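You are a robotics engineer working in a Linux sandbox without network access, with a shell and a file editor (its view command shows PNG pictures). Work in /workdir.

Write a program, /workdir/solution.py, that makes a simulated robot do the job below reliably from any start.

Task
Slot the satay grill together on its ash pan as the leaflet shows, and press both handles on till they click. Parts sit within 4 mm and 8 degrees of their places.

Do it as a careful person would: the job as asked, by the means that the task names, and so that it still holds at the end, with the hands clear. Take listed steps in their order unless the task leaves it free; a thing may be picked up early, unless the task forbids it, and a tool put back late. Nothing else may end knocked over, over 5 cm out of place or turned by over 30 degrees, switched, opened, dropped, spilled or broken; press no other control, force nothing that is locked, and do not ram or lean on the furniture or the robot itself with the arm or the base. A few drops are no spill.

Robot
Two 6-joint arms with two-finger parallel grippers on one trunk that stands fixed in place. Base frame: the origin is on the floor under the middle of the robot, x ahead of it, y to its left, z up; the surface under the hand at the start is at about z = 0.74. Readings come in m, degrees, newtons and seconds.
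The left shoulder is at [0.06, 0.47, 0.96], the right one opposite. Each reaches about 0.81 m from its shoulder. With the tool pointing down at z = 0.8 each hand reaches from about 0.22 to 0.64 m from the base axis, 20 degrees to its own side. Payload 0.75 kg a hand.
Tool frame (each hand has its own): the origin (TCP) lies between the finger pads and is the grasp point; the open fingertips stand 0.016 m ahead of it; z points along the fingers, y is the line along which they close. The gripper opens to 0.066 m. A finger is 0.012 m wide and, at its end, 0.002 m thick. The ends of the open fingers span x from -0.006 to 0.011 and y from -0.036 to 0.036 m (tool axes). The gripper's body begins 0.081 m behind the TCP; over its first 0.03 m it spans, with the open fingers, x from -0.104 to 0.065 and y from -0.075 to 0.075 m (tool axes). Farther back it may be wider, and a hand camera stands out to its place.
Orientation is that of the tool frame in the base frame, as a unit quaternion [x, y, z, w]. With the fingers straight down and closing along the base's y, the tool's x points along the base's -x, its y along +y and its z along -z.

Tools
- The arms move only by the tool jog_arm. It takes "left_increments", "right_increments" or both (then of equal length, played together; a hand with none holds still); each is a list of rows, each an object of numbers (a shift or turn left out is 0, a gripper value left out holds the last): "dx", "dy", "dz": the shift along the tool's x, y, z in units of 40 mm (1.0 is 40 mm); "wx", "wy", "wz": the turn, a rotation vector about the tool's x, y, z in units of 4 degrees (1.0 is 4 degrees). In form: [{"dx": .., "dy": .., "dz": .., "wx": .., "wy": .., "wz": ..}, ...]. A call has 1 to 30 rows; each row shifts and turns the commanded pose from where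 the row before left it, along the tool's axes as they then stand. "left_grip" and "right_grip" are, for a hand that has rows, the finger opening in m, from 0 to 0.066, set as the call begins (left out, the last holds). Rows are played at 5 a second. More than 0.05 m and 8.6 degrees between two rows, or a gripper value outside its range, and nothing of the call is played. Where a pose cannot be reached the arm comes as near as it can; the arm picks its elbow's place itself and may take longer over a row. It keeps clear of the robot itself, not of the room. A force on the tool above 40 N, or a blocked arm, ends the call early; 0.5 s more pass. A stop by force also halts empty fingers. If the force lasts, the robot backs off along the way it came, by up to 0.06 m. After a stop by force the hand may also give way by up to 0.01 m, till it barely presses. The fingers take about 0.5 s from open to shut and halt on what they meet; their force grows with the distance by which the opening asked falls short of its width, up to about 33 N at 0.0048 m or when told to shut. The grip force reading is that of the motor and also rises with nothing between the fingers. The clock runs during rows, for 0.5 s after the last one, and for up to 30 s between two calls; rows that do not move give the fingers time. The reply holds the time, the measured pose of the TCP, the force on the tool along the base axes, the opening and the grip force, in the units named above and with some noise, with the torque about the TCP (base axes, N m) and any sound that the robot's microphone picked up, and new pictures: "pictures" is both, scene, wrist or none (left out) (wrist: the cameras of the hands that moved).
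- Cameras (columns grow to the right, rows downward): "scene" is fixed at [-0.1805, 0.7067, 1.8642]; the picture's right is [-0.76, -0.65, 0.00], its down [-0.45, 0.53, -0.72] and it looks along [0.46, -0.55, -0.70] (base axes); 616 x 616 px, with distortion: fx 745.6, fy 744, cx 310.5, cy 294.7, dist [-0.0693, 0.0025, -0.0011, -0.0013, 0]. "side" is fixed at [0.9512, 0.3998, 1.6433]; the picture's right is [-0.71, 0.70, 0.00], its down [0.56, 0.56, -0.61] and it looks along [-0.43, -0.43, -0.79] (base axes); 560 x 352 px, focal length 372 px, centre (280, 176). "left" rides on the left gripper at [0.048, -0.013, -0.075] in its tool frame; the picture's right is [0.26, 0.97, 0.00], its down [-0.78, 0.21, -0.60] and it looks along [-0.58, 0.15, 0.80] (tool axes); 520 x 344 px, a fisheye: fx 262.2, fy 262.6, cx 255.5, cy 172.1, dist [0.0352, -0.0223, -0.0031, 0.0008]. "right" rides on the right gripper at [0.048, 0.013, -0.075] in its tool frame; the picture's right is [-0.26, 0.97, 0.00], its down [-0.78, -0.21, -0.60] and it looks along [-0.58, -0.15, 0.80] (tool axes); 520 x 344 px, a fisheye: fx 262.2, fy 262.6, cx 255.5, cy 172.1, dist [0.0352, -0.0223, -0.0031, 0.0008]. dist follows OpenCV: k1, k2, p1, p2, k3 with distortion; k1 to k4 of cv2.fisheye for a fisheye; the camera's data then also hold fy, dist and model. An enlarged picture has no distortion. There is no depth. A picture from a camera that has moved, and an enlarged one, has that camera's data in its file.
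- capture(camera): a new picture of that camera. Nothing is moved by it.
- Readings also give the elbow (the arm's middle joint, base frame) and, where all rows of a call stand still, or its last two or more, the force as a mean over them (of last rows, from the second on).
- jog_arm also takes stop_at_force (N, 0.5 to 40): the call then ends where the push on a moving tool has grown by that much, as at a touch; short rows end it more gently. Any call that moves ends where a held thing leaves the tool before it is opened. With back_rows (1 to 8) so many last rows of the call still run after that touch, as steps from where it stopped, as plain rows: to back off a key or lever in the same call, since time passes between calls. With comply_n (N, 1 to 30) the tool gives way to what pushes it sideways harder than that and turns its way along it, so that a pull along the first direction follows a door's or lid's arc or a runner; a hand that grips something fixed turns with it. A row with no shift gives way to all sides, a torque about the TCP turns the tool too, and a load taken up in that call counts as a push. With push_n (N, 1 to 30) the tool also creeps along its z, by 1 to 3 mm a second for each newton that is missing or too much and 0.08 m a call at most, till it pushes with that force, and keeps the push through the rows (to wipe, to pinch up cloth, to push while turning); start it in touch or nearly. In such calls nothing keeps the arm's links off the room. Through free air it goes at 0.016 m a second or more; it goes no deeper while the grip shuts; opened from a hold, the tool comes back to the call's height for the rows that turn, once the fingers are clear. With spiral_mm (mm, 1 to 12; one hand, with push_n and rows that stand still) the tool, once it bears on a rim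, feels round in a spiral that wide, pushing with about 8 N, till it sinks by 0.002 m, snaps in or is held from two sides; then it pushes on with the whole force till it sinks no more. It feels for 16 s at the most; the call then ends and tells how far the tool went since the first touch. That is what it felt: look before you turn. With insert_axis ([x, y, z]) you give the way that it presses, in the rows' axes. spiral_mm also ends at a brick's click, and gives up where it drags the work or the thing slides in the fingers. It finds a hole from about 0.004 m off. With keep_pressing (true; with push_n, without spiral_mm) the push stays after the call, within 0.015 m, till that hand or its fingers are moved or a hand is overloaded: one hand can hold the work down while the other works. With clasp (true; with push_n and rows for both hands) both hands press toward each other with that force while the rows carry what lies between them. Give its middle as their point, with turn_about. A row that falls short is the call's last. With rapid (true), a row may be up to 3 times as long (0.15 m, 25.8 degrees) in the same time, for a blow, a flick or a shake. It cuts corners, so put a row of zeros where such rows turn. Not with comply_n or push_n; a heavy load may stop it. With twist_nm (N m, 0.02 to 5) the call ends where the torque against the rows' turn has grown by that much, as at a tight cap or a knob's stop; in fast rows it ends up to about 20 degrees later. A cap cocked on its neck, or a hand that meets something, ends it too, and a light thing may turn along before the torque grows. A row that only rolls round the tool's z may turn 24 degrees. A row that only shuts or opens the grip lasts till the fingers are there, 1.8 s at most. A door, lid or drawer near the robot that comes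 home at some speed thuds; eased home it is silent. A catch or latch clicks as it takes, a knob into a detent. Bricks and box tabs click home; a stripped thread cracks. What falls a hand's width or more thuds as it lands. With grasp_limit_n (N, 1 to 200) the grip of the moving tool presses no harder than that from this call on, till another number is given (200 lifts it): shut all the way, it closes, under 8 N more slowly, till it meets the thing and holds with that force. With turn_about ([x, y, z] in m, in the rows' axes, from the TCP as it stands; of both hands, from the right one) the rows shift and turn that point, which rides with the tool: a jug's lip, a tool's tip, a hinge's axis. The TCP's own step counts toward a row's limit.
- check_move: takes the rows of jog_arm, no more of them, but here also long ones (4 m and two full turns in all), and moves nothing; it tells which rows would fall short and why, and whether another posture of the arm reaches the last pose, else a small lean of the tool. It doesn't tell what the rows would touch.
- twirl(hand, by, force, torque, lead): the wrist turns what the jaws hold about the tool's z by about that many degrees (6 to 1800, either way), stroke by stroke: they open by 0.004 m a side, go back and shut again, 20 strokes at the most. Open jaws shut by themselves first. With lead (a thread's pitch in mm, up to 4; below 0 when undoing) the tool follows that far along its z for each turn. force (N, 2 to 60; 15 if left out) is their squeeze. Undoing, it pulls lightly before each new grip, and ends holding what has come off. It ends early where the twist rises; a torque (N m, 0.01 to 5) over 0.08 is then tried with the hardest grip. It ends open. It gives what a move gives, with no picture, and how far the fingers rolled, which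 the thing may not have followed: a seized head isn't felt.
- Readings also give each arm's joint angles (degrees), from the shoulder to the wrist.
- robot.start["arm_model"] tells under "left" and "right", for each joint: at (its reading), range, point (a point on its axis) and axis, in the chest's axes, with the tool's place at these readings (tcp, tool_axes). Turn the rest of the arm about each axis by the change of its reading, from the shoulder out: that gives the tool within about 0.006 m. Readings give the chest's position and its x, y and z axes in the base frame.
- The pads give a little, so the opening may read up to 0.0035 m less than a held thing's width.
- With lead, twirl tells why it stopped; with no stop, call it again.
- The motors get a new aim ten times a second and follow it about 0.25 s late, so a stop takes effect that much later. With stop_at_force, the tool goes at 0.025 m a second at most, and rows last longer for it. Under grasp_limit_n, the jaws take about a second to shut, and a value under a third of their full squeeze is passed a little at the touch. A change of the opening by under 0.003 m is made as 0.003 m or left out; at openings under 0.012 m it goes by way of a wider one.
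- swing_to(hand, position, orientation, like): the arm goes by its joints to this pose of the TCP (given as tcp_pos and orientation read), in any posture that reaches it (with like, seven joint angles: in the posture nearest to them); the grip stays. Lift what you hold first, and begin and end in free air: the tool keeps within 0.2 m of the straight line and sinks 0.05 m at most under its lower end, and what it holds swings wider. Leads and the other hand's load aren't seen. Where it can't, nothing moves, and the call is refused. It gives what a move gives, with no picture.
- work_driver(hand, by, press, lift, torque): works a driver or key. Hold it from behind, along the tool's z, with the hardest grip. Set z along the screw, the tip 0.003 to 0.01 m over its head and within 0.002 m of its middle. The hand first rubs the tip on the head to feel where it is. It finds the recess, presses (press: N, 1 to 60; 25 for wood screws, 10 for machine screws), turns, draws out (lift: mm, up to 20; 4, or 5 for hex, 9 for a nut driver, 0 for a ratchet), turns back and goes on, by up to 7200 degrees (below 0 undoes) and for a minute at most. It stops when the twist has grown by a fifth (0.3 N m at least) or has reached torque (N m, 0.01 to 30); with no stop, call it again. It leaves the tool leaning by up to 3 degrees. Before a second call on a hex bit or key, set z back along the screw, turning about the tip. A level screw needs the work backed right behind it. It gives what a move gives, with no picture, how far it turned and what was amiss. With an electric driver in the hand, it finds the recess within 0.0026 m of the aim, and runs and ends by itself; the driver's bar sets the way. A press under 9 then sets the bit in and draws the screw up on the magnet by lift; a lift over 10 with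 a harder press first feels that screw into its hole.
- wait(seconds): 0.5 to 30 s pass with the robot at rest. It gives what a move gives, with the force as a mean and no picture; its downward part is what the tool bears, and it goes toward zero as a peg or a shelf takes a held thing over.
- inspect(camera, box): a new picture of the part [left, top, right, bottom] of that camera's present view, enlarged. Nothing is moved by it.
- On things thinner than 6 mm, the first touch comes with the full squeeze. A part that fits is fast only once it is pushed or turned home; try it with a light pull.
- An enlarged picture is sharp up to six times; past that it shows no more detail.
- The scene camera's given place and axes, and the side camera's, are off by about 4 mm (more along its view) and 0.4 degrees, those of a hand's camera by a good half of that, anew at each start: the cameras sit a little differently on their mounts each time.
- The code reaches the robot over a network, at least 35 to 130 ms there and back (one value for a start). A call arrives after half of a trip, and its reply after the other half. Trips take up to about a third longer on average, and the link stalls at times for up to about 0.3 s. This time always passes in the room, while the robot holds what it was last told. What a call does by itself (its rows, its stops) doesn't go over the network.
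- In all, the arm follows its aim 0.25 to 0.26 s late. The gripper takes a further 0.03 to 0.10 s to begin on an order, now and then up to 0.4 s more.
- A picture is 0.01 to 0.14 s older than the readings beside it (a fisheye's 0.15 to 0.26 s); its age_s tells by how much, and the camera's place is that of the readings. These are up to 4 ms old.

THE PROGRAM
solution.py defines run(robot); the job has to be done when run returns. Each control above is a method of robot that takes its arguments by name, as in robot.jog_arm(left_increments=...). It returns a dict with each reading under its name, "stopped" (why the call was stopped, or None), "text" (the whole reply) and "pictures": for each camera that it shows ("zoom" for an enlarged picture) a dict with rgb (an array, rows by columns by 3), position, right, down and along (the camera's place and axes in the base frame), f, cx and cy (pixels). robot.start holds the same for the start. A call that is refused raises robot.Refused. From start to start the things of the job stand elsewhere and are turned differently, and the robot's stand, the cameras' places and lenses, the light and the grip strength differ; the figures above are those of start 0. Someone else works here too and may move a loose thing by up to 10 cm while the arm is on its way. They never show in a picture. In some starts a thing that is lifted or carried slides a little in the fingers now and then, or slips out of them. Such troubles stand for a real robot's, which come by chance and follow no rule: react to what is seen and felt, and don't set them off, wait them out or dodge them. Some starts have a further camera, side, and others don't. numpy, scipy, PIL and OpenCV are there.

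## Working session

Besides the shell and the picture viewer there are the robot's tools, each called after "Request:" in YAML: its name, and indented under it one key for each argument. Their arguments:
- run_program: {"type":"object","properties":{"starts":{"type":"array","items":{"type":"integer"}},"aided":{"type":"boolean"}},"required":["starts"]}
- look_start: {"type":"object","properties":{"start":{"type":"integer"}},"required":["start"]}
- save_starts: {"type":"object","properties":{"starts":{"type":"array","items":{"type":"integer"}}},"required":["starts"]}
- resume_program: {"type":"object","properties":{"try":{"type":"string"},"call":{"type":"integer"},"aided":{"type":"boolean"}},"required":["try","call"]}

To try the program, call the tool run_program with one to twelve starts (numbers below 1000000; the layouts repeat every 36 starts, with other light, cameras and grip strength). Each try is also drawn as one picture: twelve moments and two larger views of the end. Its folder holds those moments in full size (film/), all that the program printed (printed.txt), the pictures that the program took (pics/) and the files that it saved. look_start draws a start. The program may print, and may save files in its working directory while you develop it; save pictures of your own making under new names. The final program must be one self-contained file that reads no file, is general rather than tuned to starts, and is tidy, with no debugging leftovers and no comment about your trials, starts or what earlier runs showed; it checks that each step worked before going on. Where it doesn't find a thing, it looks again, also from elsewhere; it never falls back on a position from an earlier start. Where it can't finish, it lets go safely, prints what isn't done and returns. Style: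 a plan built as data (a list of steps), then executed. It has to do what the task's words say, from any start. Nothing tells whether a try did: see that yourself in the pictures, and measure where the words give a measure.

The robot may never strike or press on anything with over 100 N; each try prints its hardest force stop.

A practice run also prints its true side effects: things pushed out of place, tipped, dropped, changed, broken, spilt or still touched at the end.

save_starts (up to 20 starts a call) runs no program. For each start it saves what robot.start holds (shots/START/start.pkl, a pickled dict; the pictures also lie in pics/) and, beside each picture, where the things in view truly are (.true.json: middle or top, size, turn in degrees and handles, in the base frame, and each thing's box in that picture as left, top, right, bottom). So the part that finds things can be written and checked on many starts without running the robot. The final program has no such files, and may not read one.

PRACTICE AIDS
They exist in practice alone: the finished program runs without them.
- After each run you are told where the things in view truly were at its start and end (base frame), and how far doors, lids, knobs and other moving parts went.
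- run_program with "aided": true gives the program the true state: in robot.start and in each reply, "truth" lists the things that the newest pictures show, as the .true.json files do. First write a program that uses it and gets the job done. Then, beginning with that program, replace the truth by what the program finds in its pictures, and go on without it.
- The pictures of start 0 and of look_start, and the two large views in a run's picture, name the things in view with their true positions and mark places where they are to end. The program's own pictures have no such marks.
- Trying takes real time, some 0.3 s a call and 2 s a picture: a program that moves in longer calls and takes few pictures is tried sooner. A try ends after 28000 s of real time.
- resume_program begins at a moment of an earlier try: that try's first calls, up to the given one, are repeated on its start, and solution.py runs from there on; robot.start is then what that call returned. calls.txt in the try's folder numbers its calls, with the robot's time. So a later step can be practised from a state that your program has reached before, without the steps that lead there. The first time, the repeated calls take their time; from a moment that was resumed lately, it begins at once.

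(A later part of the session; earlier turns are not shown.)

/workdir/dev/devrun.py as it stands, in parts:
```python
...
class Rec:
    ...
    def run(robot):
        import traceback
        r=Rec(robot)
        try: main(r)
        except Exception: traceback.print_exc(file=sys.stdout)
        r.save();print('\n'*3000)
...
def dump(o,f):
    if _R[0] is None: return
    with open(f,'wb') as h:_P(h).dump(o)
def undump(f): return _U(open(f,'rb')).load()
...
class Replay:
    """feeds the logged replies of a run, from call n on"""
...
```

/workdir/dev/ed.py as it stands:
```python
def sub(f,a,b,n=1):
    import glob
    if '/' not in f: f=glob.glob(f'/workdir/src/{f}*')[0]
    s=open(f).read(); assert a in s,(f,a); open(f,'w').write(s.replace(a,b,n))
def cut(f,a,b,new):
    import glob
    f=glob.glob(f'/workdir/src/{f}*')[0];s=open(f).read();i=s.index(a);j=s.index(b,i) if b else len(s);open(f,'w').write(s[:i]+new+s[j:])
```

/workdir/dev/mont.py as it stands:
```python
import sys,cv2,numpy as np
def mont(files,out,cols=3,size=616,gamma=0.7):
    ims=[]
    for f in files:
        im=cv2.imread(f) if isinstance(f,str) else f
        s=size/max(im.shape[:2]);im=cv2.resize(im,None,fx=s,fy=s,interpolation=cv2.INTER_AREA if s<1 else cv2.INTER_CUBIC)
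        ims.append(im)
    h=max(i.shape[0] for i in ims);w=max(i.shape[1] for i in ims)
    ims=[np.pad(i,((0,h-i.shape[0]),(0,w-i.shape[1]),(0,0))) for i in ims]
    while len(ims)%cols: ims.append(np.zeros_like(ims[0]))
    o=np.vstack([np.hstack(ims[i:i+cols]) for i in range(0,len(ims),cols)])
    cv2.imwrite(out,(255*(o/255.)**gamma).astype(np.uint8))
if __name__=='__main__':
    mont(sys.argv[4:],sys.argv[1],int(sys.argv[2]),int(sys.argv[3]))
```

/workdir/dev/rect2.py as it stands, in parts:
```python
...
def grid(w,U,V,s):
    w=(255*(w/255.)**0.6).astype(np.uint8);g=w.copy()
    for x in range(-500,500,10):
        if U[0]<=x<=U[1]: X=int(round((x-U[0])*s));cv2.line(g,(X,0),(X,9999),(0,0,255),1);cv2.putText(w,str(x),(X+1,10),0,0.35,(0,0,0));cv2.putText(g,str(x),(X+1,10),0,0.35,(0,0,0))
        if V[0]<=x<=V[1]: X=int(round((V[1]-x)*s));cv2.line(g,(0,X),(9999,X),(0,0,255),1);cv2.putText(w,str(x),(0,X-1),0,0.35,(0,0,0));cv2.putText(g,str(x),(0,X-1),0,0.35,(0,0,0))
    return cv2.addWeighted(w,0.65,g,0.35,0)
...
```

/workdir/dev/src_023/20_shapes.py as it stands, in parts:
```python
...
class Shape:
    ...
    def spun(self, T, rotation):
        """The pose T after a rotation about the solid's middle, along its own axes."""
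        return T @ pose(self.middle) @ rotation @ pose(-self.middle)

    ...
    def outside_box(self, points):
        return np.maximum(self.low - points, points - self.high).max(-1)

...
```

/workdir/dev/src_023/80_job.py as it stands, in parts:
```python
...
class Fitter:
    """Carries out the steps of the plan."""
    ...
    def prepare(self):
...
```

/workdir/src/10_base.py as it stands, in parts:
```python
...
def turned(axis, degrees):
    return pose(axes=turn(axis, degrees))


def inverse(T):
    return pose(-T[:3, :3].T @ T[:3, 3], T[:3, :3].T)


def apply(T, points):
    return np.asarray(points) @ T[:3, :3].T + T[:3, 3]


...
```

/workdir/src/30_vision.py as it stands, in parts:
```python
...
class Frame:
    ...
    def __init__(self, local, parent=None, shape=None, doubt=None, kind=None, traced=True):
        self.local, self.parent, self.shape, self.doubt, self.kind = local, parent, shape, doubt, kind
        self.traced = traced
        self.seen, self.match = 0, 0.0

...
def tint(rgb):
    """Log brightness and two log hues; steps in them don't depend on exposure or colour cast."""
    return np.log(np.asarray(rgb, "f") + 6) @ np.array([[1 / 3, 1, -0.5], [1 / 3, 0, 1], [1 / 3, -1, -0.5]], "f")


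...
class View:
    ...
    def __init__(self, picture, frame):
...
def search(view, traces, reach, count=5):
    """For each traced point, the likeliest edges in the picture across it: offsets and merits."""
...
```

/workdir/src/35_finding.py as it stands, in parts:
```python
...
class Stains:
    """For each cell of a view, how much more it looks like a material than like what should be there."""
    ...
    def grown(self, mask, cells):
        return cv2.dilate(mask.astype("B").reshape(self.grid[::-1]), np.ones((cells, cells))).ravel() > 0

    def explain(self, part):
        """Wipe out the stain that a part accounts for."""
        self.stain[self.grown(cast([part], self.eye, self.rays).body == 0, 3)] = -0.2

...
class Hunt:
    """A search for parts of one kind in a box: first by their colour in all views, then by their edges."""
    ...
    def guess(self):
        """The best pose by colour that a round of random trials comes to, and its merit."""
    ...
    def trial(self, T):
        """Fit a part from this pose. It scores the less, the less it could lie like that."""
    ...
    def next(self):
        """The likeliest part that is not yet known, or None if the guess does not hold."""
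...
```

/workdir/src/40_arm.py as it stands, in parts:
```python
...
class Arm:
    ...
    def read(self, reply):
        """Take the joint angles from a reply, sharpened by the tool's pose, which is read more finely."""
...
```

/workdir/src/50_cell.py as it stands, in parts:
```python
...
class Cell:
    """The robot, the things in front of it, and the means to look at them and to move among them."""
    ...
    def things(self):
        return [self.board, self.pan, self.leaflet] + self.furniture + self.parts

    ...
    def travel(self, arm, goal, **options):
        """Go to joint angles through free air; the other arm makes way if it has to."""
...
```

```bash
cd /workdir; sed -n '1,/^def slot_shade/p' src/35_finding.py; cat dev/t9.py
```

```text
# ---------------------------------------------------------------------------- finding

def likeness(tints, material):
    """Log likelihood that these colours, taken beside the board's, are those of a material."""
    stray = STRAYS[material]
    span, miss = (LEVEL - UPRIGHT)[material] / stray, (tints - UPRIGHT[material]) / stray
    share = np.clip((miss * span).sum(-1) / np.maximum((span * span).sum(-1), 1e-6), 0, 1)
    return -3.5 * np.log1p(((miss - share[..., None] * span) ** 2).sum(-1) / 4) - np.log(stray).sum(-1)


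class Stains:
    """For each cell of a view, how much more it looks like a material than like what should be there."""

    CELL = 3

    def __init__(self, view, things, material, points):
        self.eye, self.grid = view.frame.pose[:3, 3], view.size // self.CELL
        columns, rows = self.grid * self.CELL
        tints = tint(cv2.resize(view.rgb[:rows, :columns], tuple(self.grid), interpolation=cv2.INTER_AREA)).reshape(-1, 3)
        self.rays = view.rays((np.indices(self.grid).T.reshape(-1, 2) + 0.5) * self.CELL - 0.5)
        hits = cast(things + view.blinds, self.eye, self.rays)
        names = np.array(list(MATERIALS))[hits.material]
        ground = np.isin(names, ("board", "table")) & (hits.normal[:, 2] > 0.9)
        if ground.any():
            casts = tints[ground] - LEVEL[hits.material[ground]]
            tints -= np.median(casts[casts[:, 0] >= np.quantile(casts[:, 0], 0.3)], axis=0)
        self.stain = (np.clip(likeness(tints, material) - likeness(tints, hits.material), -2, 2) / 2).astype("f")
        depth = np.where(self.grown(np.isin(names, ("robot", "paper", "unknown")), 5), 0, hits.distance)
        pixels = view.project(points)
        self.shown = view.shows(pixels, self.CELL) & (ground.sum() > 500)
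        self.cells = np.where(self.shown, ((pixels + 0.5) // self.CELL) @ (1, self.grid[0]), 0).astype("i")
        self.shown &= np.linalg.norm(points - self.eye, axis=1) < depth[self.cells] + MM

    def grown(self, mask, cells):
        return cv2.dilate(mask.astype("B").reshape(self.grid[::-1]), np.ones((cells, cells))).ravel() > 0

    def explain(self, part):
        """Wipe out the stain that a part accounts for."""
        self.stain[self.grown(cast([part], self.eye, self.rays).body == 0, 3)] = -0.2

    def before_points(self):
        return self.stain[self.cells] * self.shown


def level_doubt(T, sideways, yaw, height=0.1, tilt=0.2):
    """Doubt about a thing at T that may have slid and turned on what it rests on."""
    return carried(spread((sideways, sideways, height), (tilt, tilt, yaw)), pose(axes=T[:3, :3]))


def settle(part, things):
    """Let a part come to rest on the things under it, if that moves it only a little. Tells whether so."""
    shape, T = part.shape, part.pose
    for _ in range(3):
        points, middle = apply(T, shape.point[::2]), apply(T, shape.middle)
        floor = np.full(len(points), BOARD_TOP + TABLE.high[2])
        for thing in things:
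            if thing is not part and thing.traced:
                heights = np.arange(-12, 9)[:, None] * MM + np.round(points[:, 2], 3)
                probes = apply(inverse(thing.pose), points * (1, 1, 0) + (heights - 0.5 * MM)[..., None] * Z)
                inside = thing.shape.outside_box(probes) < 0
                inside[inside] = thing.shape.outside(probes[inside]).min(1, initial=1) < 0
                floor = np.maximum(floor, (heights * inside).max(0))
        lifts = np.c_[np.ones(len(points)), np.cross(points - middle, Z)[:, :2]]
        rise, *tip = linprog([1, 0, 0], -lifts, points[:, 2] - floor, bounds=[(-1, 1)] + [(-0.3, 0.3)] * 2).x
        T = pose(middle) @ twist([0, 0, rise, *tip, 0]) @ pose(-middle) @ T
    near = np.linalg.norm(apply(T, shape.box) - apply(part.pose, shape.box), axis=1).mean() < 5.5 * MM
    if near:
        part.local = part.local @ inverse(part.pose) @ T
    return near


class Hunt:
    """A search for parts of one kind in a box: first by their colour in all views, then by their edges."""

    VOXEL = 3 * MM

    def __init__(self, kind, views, things, low, high):
        self.kind, self.shape, self.views, self.things, self.low = kind, SHAPES[kind], views, list(things), low
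        self.size = np.ceil((high - low) / self.VOXEL).astype(int)
        self.points = low + np.indices(self.size).reshape(3, -1).T * self.VOXEL
        self.random, self.filling = np.random.default_rng(0), self.shape.filling(60) - self.shape.middle
        self.stains = [Stains(view, things, self.shape.material[0], self.points) for view in views]
        self.penalty = np.zeros(len(self.points))
        for thing in things:
            if thing.shape in (BOARD, TABLE):
                corners = apply(thing.pose, thing.shape.corners[0])
                self.penalty[((self.points > corners.min(0) - Z) & (self.points < corners.max(0) - MM)).all(1)] = 1

    def merits(self, clue, places, turns):
        cells = np.rint((self.filling @ turns.as_matrix().swapaxes(1, 2) + (places - self.low)[:, None]) / self.VOXEL)
        inside = ((cells >= 0) & (cells < self.size)).all(-1)
        clues = clue[np.ravel_multi_index(cells.astype(int).T, self.size, mode="clip").T]
        return np.where(inside, clues, -0.5).mean(1)

    def guess(self):
        """The best pose by colour that a round of random trials comes to, and its merit."""
        clue = (sum(s.before_points() for s in self.stains) - 0.2) / (sum(s.shown for s in self.stains) + 0.5) - self.penalty
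        random, odds = self.random, np.maximum(clue, 0) ** 3 + 1e-9
        faces = Rotation.from_euler("x", 90 * random.choice(4, (6000, 1), p=(0.4, 0.25, 0.1, 0.25)), degrees=True)
        turns = Rotation.from_euler("z", random.uniform(0, 2 * np.pi, (6000, 1))) * faces
        turns = Rotation.from_rotvec(random.normal(0, 0.5, (6000, 3)) * (random.random((6000, 1)) < 0.3)) * turns
        places = random.choice(self.points, 6000, p=odds / odds.sum()) - turns.apply(random.choice(self.filling, 6000))
        for scale, keep in zip(np.geomspace(1, 0.08, 14), np.geomspace(150, 1, 14).round().astype(int)):
            merits = self.merits(clue, places, turns) - 0.15 * np.arccos(np.abs(turns.as_matrix()[:, 2]).max(1).clip(0, 1))
            broods = merits.reshape(-1, 25)
            fittest = (broods.argmax(1) + 25 * np.arange(len(broods)))[np.argsort(-broods.max(1))[:keep]].repeat(25)
            shake = random.normal(0, scale, (len(fittest), 6)) * (np.arange(len(fittest)) % 25 > 0)[:, None]
            places = places[fittest] + shake[:, :3] * (8 * MM, 8 * MM, 4 * MM)
            turns = Rotation.from_rotvec(shake[:, 3:] * (0.1, 0.1, 0.25)) * turns[fittest]
        return pose(places[0], turns[0].as_matrix()) @ pose(-self.shape.middle), merits.max()

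    def match(self, part):
        """Fit a part to the views; these may give a little."""
        views = [view.frozen(view.blinds, view.frame.doubt) for view in self.views
                 if view.shows(view.project(part.pose[:3, 3]), -40)]
        return fit(views, self.things + [part], [part] + [view.frame for view in views], [part], guesses=20, rounds=4)

    def trial(self, T):
        """Fit a part from this pose. It scores the less, the less it could lie like that."""
        part = Frame(T, shape=self.shape, doubt=spread(3, 4), kind=self.kind)
        score = 0.6 * self.match(part)
        if settle(part, self.things):
            part.doubt = level_doubt(part.pose, 2, 2)
            score = self.match(part)
        body = apply(part.pose, self.filling + self.shape.middle)
        buried = max(np.mean(t.shape.outside(apply(inverse(t.pose), body)).min(1) < -MM) for t in self.things)
        return score * (buried < 0.15 and clearance([part], self.things) < 4 * MM), part

    def next(self):
        """The likeliest part that is not yet known, or None if the guess does not hold."""
        T, merit = self.guess()
        self.penalty[self.shape.outside_box(apply(inverse(T), self.points)) < 4 * MM] += 0.3
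        if merit < 0.15:
            return None
        if self.kind in ("bar", "handle"):
            T = self.shape.spun(T, turned(X, -np.arctan2(T[2, 1], T[2, 2]) / DEG))
        trials = [self.trial(self.shape.spun(T, rotation)) for rotation in ALIKE[self.kind]]
        score, part = max(trials, key=lambda trial: trial[0])
        log('  hunt', self.kind, round(merit, 2), [round(t[0]) for t in trials], round(part.seen), round(part.match, 2), apply(part.pose, self.shape.middle) / MM)
        if score < 10 or part.match < 0.5:
            return None
        for stains in self.stains:
            stains.explain(part)
        self.things.append(part)
        return part


def slot_shade(view, bodies, T):
import sys;sys.path.insert(0,'/workdir/dev')
from lib import *
class Fake:
    def __init__(s,st): s.start=pickle.load(open(f'/workdir/shots/{st}/start.pkl','rb'))
for st in sys.argv[1:]:
    c=Cell(Fake(st));tr=json.load(open(f'/workdir/shots/{st}/pics/000_scene.true.json'))['things'];B=truth_scene(tr);c.board.local=B[0].local;c.parts+=B[8:]
    print('START',st,c.board.local[:2,3])
    for a in c.arms: a.joints=RESTING;a.posture(RESTING,0.066)
    done=[]
    for s in PLAN:
        seat=c.pan.pose@pose(np.array(s.place)*MM,turn(Z,s.yaw));P=[p for p in c.parts if p.kind==s.kind and p not in done]
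        if not P: continue
        print(s.name);w=choose_way(c,easiest(c,P) or P[0],endings(s.kind,seat))
        p=w[0].part if w else P[0];p.parent=None;p.local=seat;done.append(p)
```

```bash
cd /workdir && for s in 53 37; do grep -a "hunt bar" runs/023_start$s/printed.txt | cut -c1-120; done; grep -a "hunt" runs/02[123]*/printed.txt | python3 -c "
import sys,re,numpy as np
R=[]
for l in sys.stdin:
    m=re.search(r'runs/(\w+)/.*?\[(\d+).*hunt ([a-z ]+) (\S+) (\[.*?\]) (\d+) (\S+) (.*)',l);s=max(eval(m[5]))
    if s>=10 and float(m[7])>=.5: R.append((m[3],float(m[7]),float(m[4]),s,int(m[6]),m[1],m[2],m[8]))
for k in ('bar','grate','handle'):
    S=[r for r in R if r[0]==k];print(k,len(S),np.percentile([r[1:4] for r in S],[10,50],0).round(2).tolist())
    for r in sorted(S)[:9 if k=='bar' else 3]: print('  ',*r)
"; python3 -c "
import cv2;i=cv2.imread('/workdir/runs/023_start53/'+[f for f in sorted(__import__('os').listdir('/workdir/runs/023_start53')) if 'stock' in f][0]);import numpy as np;cv2.imwrite('/workdir/v/m.png',np.vstack([i[:430,:1300],i[:430,1300:]]))"
```

```text
[57 128s]   hunt bar 0.88 [210] 99 0.96 [ 449.23 -191.96  753.98]
[57 129s]   hunt bar 0.84 [232] 108 0.98 [ 449.35 -268.16  753.99]
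[57 129s]   hunt bar 0.79 [174] 78 1.0 [ 449.57 -344.16  754.  ]
[57 130s]   hunt bar 0.69 [158] 83 0.92 [ 346.14 -255.23  751.18]
[57 131s]   hunt bar 0.31 [15] 46 0.38 [ 617.1  -331.77  756.93]
[57 131s]   hunt bar 0.27 [13] 24 0.68 [ 532.33 -147.    762.48]
[57 135s]   hunt bar 0.8 [183] 91 0.91 [ 621.32 -387.91  754.  ]
[57 137s]   hunt bar 0.79 [294] 131 0.97 [ 442.41 -264.64  753.99]
[57 140s]   hunt bar 0.76 [270] 124 0.95 [ 442.69 -302.58  753.99]
[57 141s]   hunt bar 0.76 [252] 107 1.0 [ 442.44 -188.73  753.98]
[57 142s]   hunt bar 0.48 [52] 95 0.52 [ 313.   -360.34  775.17]
[529 1293s]   hunt bar 0.55 [177] 108 0.83 [ 331.11 -397.57  744.  ]
bar 192 [[0.8, 0.55, 69.1], [0.96, 0.75, 175.0]]
   bar 0.52 0.48 52 95 023_start37 57 [ 313.   -360.34  775.17]
   bar 0.6 0.78 59 53 023_start49 57 [ 367.4 -147.5  754. ]
   bar 0.68 0.27 13 24 023_start53 57 [ 532.33 -147.    762.48]
   bar 0.72 0.58 149 100 022_start10 57 [ 300.12 -282.62  743.98]
   bar 0.73 0.45 108 81 022_start0 57 [ 333.26 -211.54  743.99]
   bar 0.73 0.56 152 101 021_start10 57 [ 300.16 -282.42  743.97]
   bar 0.77 0.58 78 50 021_start10 593 [ 702.79 -328.4   743.99]
   bar 0.78 0.63 107 63 021_start10 774 [ 638.06 -342.17  743.97]
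   bar 0.78 0.68 74 46 021_start10 57 [ 648.14 -388.82  743.99]
grate 67 [[0.82, 0.85, 203.2], [0.88, 0.89, 357.0]]
   grate 0.51 0.32 54 97 022_start16 388 [560.2   12.54 803.62]
   grate 0.76 0.74 88 57 022_start39 57 [ 618.82 -245.01  773.5 ]
   grate 0.77 0.74 90 58 023_start39 57 [ 618.84 -245.05  773.5 ]
handle 66 [[0.88, 0.8, 111.0], [0.94, 0.9, 233.5]]
   handle 0.74 0.81 82 57 023_start50 57 [ 662.13 -418.29  763.76]
   handle 0.77 0.66 39 24 022_start39 57 [ 564.51 -428.21  762.  ]
   handle 0.77 0.72 104 61 021_start4 57 [ 448.27 -467.13  758.83]
```

View /workdir/v/m.png

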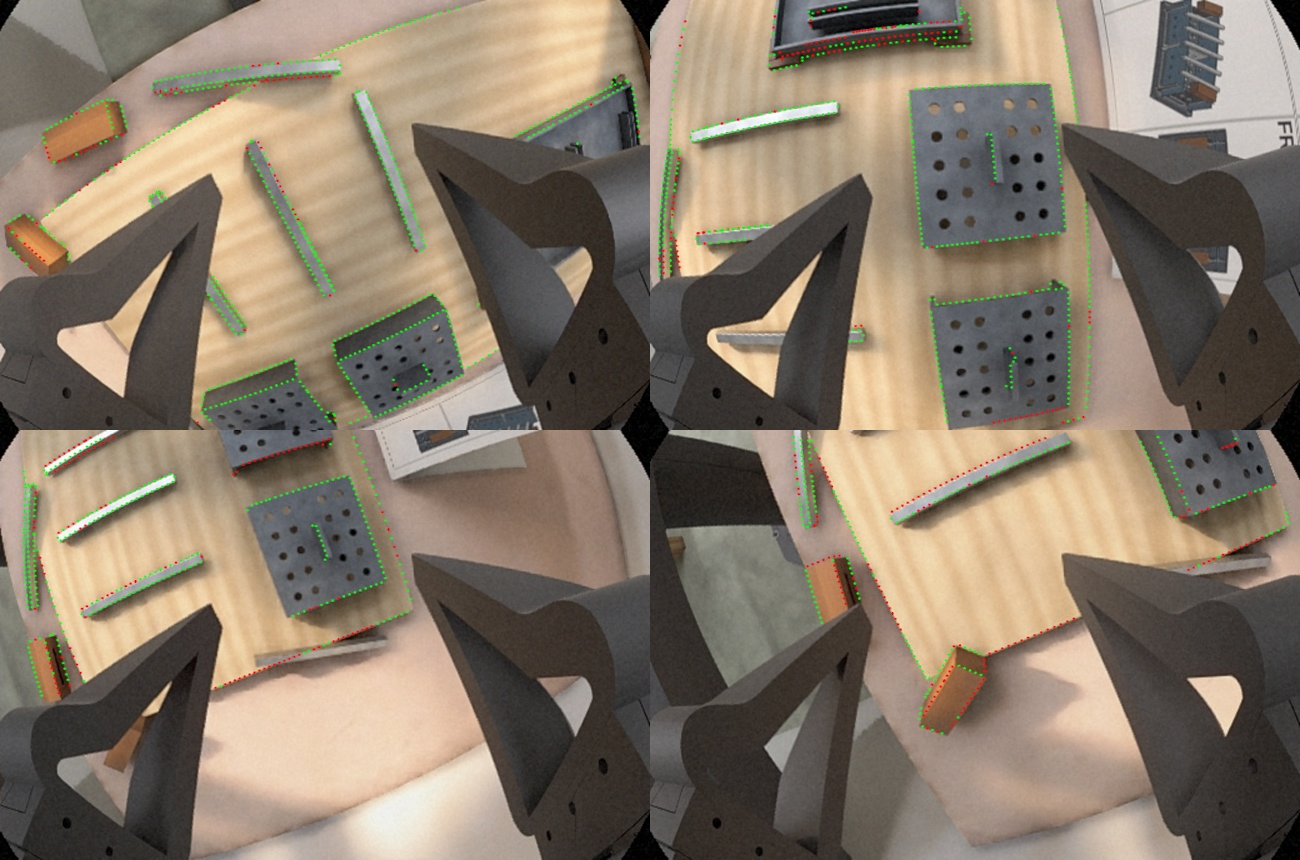

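```bash
cd /workdir; cat > dev/t25.py <<'E'
import sys;sys.path.insert(0,'/workdir/dev')
import lib
from lib import *
from multiprocessing import Pool
def one(run):
    lib.log=lib.snap=lambda *a:None
    r=Rec(Replay(run,0));f=Fitter(r)
    # follow the recorded calls whatever the program asks for
    def jog(**k):
        R=r.r
        while R.L[R.n+1][0]=='jog_arm': R.n+=1
        n=R.n
        while R.L[n][0] not in('jog_arm','start'): n-=1
        for a in f.cell.arms: a.read(R.L[n][2])
        return dict(R.L[n][2],stopped=None)
    r.r.jog_arm=jog;Cell.travel=lambda s,a,g,**k:(setattr(a,'trim',None),jog());Cell.aim_camera=lambda s,a,*k:s.travel(a,0);Cell.withdraw=lambda s:[s.travel(a,0) for a in s.arms]
    def stop(s,kind,views,things,low,high):
        dump((f.cell,views,low,high),f'/workdir/v/hunt_{run}.pkl');raise SystemExit('ok')
    Hunt.__init__=stop
    try: f.prepare()
    except SystemExit as e: return run[4:]+' '+str(e)
if __name__=='__main__':
    print(Pool(2).map(one,[os.path.basename(d) for p in sys.argv[1:] for d in sorted(glob.glob('/workdir/runs/'+p+'*'))]))
E
time python3 dev/t25.py 021 022 023 | cut -c1-700; python3 -c "import cv2;print(cv2.__version__,cv2.createLineSegmentDetector())"; sed -n 1,28p src/20_shapes.py
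```

```text
['start10 ok', 'start11 ok', 'start12 ok', 'start14 ok', 'start17 ok', 'start3 ok', 'start4 ok', 'start5 ok', 'start6 ok', 'start9 ok', 'start0 ok', 'start10 ok', 'start11 ok', 'start15 ok', 'start16 ok', 'start3 ok', 'start39 ok', 'start40 ok', 'start6 ok', 'start7 ok', 'start16 ok', 'start37 ok', 'start38 ok', 'start39 ok', 'start41 ok', 'start42 ok', 'start44 ok', 'start45 ok', 'start48 ok', 'start49 ok', 'start50 ok', 'start53 ok']
4.12.0 < cv2.LineSegmentDetector 0x7f70cd75cc10>
# ----------------------------------------------------------------------------- shapes

# How each material looks beside the board's top, as log brightness and two log hues:
# on upright faces, on faces that look up, and how far these stray.
MATERIALS = {
    "unknown": ((0.0, -0.25, -0.03), (0.0, -0.25, -0.03), (0.9, 0.3, 0.08)),
    "table": ((-0.6, 0.1, -0.04), (0.0, -0.12, -0.07), (0.2, 0.08, 0.02)),
    "board": ((-0.6, 0.11, -0.02), (0.0, 0.0, 0.0), (0.25, 0.08, 0.02)),
    "paper": ((0.3, -0.4, -0.04), (0.4, -0.4, -0.04), (0.3, 0.12, 0.03)),
    "wood": ((-0.9, 0.42, -0.03), (-0.6, 0.25, -0.07), (0.3, 0.18, 0.03)),
    "steel": ((-1.1, -0.33, -0.04), (-0.7, -0.48, -0.05), (0.45, 0.13, 0.03)),
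    "black": ((-1.5, 0.0, -0.02), (-1.0, -0.32, -0.06), (0.45, 0.2, 0.04)),
    "bright": ((-0.35, 0.0, 0.0), (0.2, -0.4, -0.05), (0.5, 0.13, 0.03)),
    "blue": ((-0.65, -0.62, 0.0), (-0.35, -0.8, -0.01), (0.35, 0.18, 0.04)),
    "robot": ((-1.35, -0.38, -0.05), (-1.35, -0.38, -0.05), (0.4, 0.15, 0.03)),
}
FACES = np.array([[0, 1, 3, 2], [4, 6, 7, 5], [0, 4, 5, 1], [2, 3, 7, 6], [0, 2, 6, 4], [1, 5, 7, 3]])
EDGES = [(i, j, *sorted(set(FACES[i]) & set(FACES[j])))
         for i, j in itertools.combinations(range(6), 2) if i // 2 != j // 2]


class Shape:
    """A solid made of convex six-sided pieces, with points strung along its outer edges."""

    def __init__(self, **pieces):
        self.material = np.array([list(MATERIALS).index(m) for m, ps in pieces.items() for _ in ps])
        self.corners = np.array([p for ps in pieces.values() for p in ps], float) * MM
        quads = self.corners[:, FACES]
real	1m40.836s
user	3m15.999s
sys	0m2.015s
```

```bash
cd /workdir && cat > /tmp/e.py <<'E'
import sys;sys.path.insert(0,'/workdir/dev')
from ed import *
sub('35','''        tints = tint(cv2.resize(view.rgb[:rows, :columns], tuple(self.grid), interpolation=cv2.INTER_AREA)).reshape(-1, 3)
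''','''        cells = cv2.resize(view.rgb[:rows, :columns], tuple(self.grid), interpolation=cv2.INTER_AREA)
        tints = tint(cells).reshape(-1, 3)
''')
sub('35','''        depth = np.where(self.grown(''','''        if slender:
            radius = round(0.013 * view.focal[0] / np.linalg.norm(self.eye - points.mean(0)) / self.CELL)
            streaks = (tint(cells) - tint(cv2.medianBlur(cells.astype("B"), 2 * radius + 1))) / (0.15, 0.08, 0.04)
            self.stain = np.maximum(self.stain, np.minimum(np.linalg.norm(streaks, axis=2).ravel() * ground - 1, 0.7))
        depth = np.where(self.grown(''')
sub('35','def __init__(self, view, things, material, points):','def __init__(self, view, things, material, slender, points):')
sub('35','''than like what should be there."""''','''than like what should be there.

    For a slender part, any streak on the bare board or table counts as well.
    """''')
sub('35','self.shape.material[0], self.points)','self.shape.material[0], kind == "bar", self.points)')
E
python3 /tmp/e.py; cat > /tmp/a.py <<'E'
import sys;sys.path.insert(0,'/workdir/dev')
import lib
from lib import *
c,V,low,high=undump('/workdir/v/hunt_023_start53.pkl');ims=[]
for v in (V[2],V[3],V[-2]):
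    ims.append(v.rgb[:,:,::-1].astype('B'))
    for sl in (0,1):
        s=Stains(v,c.things(),SHAPES['bar'].material[0],sl,np.array([low,high]));ims.append(cv2.cvtColor(cv2.resize((s.stain.reshape(s.grid[::-1])*127+128).astype('B'),None,fx=3,fy=3,interpolation=0),8))
mont(ims,'/workdir/v/m.png',3,430,1)
E
python3 /tmp/a.py
```

```text
(no output)
```

View /workdir/v/m.png

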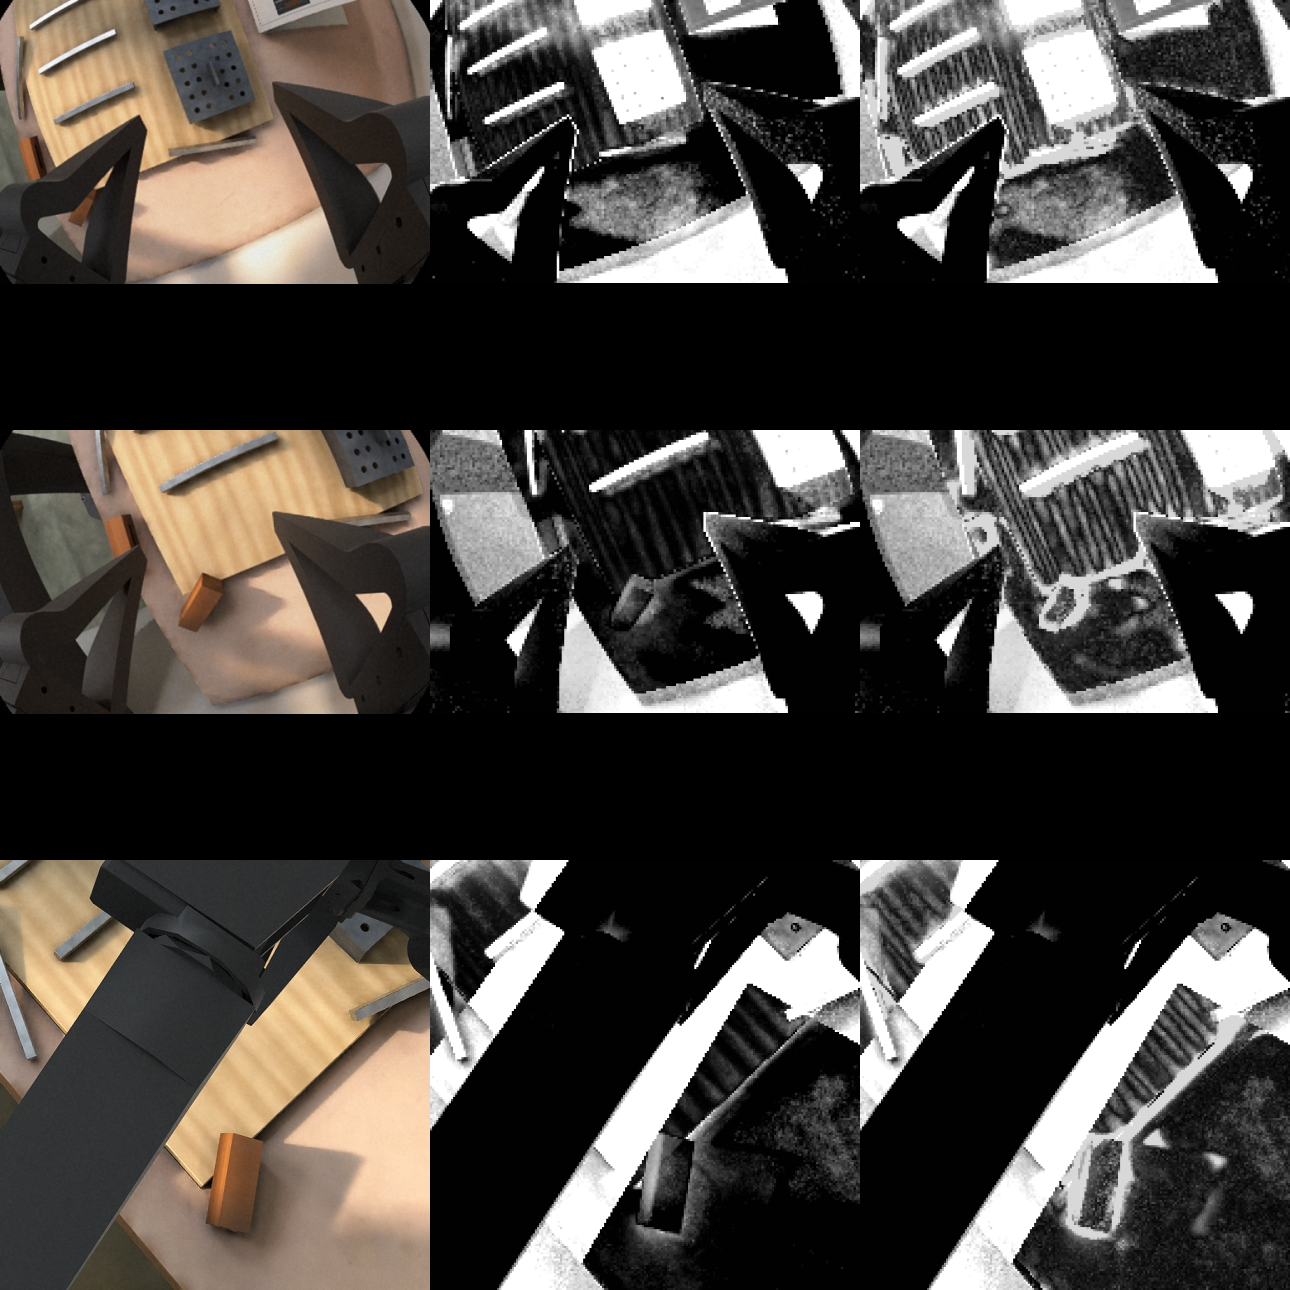

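```bash
cd /workdir && cat > dev/t26.py <<'E'
import sys;sys.path.insert(0,'/workdir/dev')
import lib
from lib import *
from multiprocessing import Pool
lib.log=lambda *a:None
def one(f):
    c,V,low,high=undump(f);o=[]
    for kind in('grate','handle'):
        h=Hunt(kind,V,c.things(),low,high)
        for _ in range(5):
            p=h.next() if sum(p.kind==kind for p in c.parts)<2 else None
            if p: c.parts.append(p)
    for sl in (0,1):
        h=Hunt('bar',V,c.things(),low,high);h.stains=[Stains(v,c.things(),h.shape.material[0],sl,h.points) for v in V];n=0;s=''
        for k in range(16):
            T,m=h.guess();h.penalty[h.shape.outside_box(apply(inverse(T),h.points))<4*MM]+=.3
            T=h.shape.spun(T,turned(X,-np.arctan2(T[2,1],T[2,2])/DEG));sc,p=h.trial(T);ok=sc>35 and p.match>.7
            if not ok or m<.5 or sc<70 or k>4: s+=f" {k}:{'+' if ok else '-'}{m:.2f}/{sc:.0f}/{p.match:.2f}"
            if ok:
                n+=1;h.things.append(p)
                for st in h.stains: st.explain(p)
            if n==5: break
        o.append(f'{n}{s}')
    return f[16:-4],o
if __name__=='__main__':
    for f,o in Pool(2).map(one,sorted(glob.glob('/workdir/v/hunt_*.pkl'))):
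        if o!=['5','5']: print(f,'\n  ',o[0][:330],'\n  ',o[1][:330])
E
time python3 dev/t26.py
```

```text
021_start11 
   5 4:+0.48/208/0.88 
   5
021_start12 
   5 4:+0.50/175/0.97 
   5
021_start14 
   5 4:+0.49/183/0.88 
   5
021_start17 
   5 4:+0.41/81/0.78 
   5
021_start4 
   5 4:+0.54/63/0.90 
   5 4:+0.63/68/0.92
021_start5 
   4 0:+0.75/65/1.00 3:-0.70/32/0.98 4:-0.57/16/0.79 5:-0.46/32/0.98 6:-0.42/0/0.62 7:+0.36/40/0.87 8:-0.26/0/0.69 9:-0.27/0/0.69 10:-0.17/32/0.98 11:-0.04/0/0.79 12:--0.01/36/0.52 13:--0.01/0/0.77 14:--0.05/0/0.70 15:--0.08/5/0.28 
   4 1:+0.76/65/0.98 3:-0.71/32/0.98 4:-0.63/0/0.54 5:-0.54/0/0.76 6:+0.53/37/0.85 7:-0.47/0/0.76 8:-0.43/16/0.32 9:-0.41/32/0.98 10:-0.39/31/0.58 11:-0.32/0/0.81 12:-0.30/11/0.41 13:-0.26/21/0.49 14:-0.26/0/0.70 15:-0.22/32/0.98
022_start0 
   5 4:-0.52/0/0.53 5:-0.45/0/0.48 6:+0.43/107/0.72 
   5
022_start11 
   5 4:+0.49/202/0.91 
   5
022_start15 
   5 3:-0.59/0/0.52 5:+0.56/143/0.81 
   5
022_start39 
   3 1:+0.70/70/0.96 2:-0.65/29/1.00 3:+0.61/35/0.79 4:-0.56/17/0.90 5:-0.49/23/0.92 6:-0.35/29/1.00 7:-0.26/0/0.74 8:-0.25/0/0.86 9:-0.24/19/0.99 10:-0.18/0/0.92 11:-0.08/6/0.34 12:-0.03/0/0.46 13:-0.01/8/0.25 14:-0.06/0/0.73 15:--0.00/13/0.40 
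   4 1:+0.71/67/0.92 2:-0.66/29/1.00 3:+0.65/46/0.95 4:+0.62/36/0.80 5:-0.45/0/0.71 6:-0.37/7/0.30 7:-0.37/14/0.68 8:-0.38/29/1.00 9:-0.30/6/0.38 10:-0.30/11/0.47 11:-0.27/3/0.39 12:-0.25/0/0.25 13:-0.23/3/0.24 14:-0.23/12/0.31 15:-0.25/3/0.34
023_start37 
   5 4:-0.47/0/0.53 5:+0.48/138/0.75 
   5
023_start39 
   4 1:+0.72/64/0.86 2:-0.66/33/0.94 3:+0.62/36/0.81 4:-0.58/21/0.97 5:-0.46/0/0.90 6:-0.44/33/0.94 7:-0.29/0/0.87 8:-0.30/31/1.00 9:-0.25/17/0.60 10:-0.14/0/0.95 11:-0.09/6/0.35 12:-0.08/0/0.46 13:+0.07/47/0.91 14:-0.02/19/0.42 15:--0.01/7/0.35 
   4 1:+0.72/65/0.88 2:-0.65/33/0.94 3:+0.64/44/0.94 4:+0.63/35/0.80 5:-0.47/0/0.70 6:-0.40/29/1.00 7:-0.35/20/0.56 8:-0.38/6/0.29 9:-0.29/4/0.39 10:-0.30/13/0.44 11:-0.30/0/0.46 12:-0.28/0/0.37 13:-0.24/8/0.29 14:-0.24/11/0.40 15:-0.21/12/0.31
023_start48 
   5 4:-0.43/0/0.41 5:+0.40/163/0.90 
   5
023_start49 
   4 2:-0.77/58/0.60 3:-0.54/20/0.46 5:-0.49/0/0.59 6:+0.56/115/0.85 7:-0.44/21/0.54 8:-0.34/8/0.47 9:-0.30/0/0.38 10:-0.28/57/0.59 11:-0.15/20/0.47 12:-0.10/23/0.55 13:-0.09/0/0.47 14:-0.03/0/0.45 15:--0.00/0/0.79 
   4 2:-0.78/58/0.62 4:-0.65/18/0.51 5:+0.63/88/0.83 6:-0.51/9/0.43 7:-0.48/9/0.22 8:-0.49/15/0.42 9:-0.40/21/0.44 10:-0.37/59/0.61 11:-0.34/22/0.62 12:-0.31/14/0.32 13:-0.29/22/0.50 14:-0.25/10/0.43 15:-0.21/0/0.37
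023_start50 
   5 4:+0.43/137/0.91 
   5
023_start53 
   5 4:-0.32/12/0.22 5:+0.28/108/0.97 
   5
real	4m26.985s
user	8m28.205s
sys	0m14.950s
```

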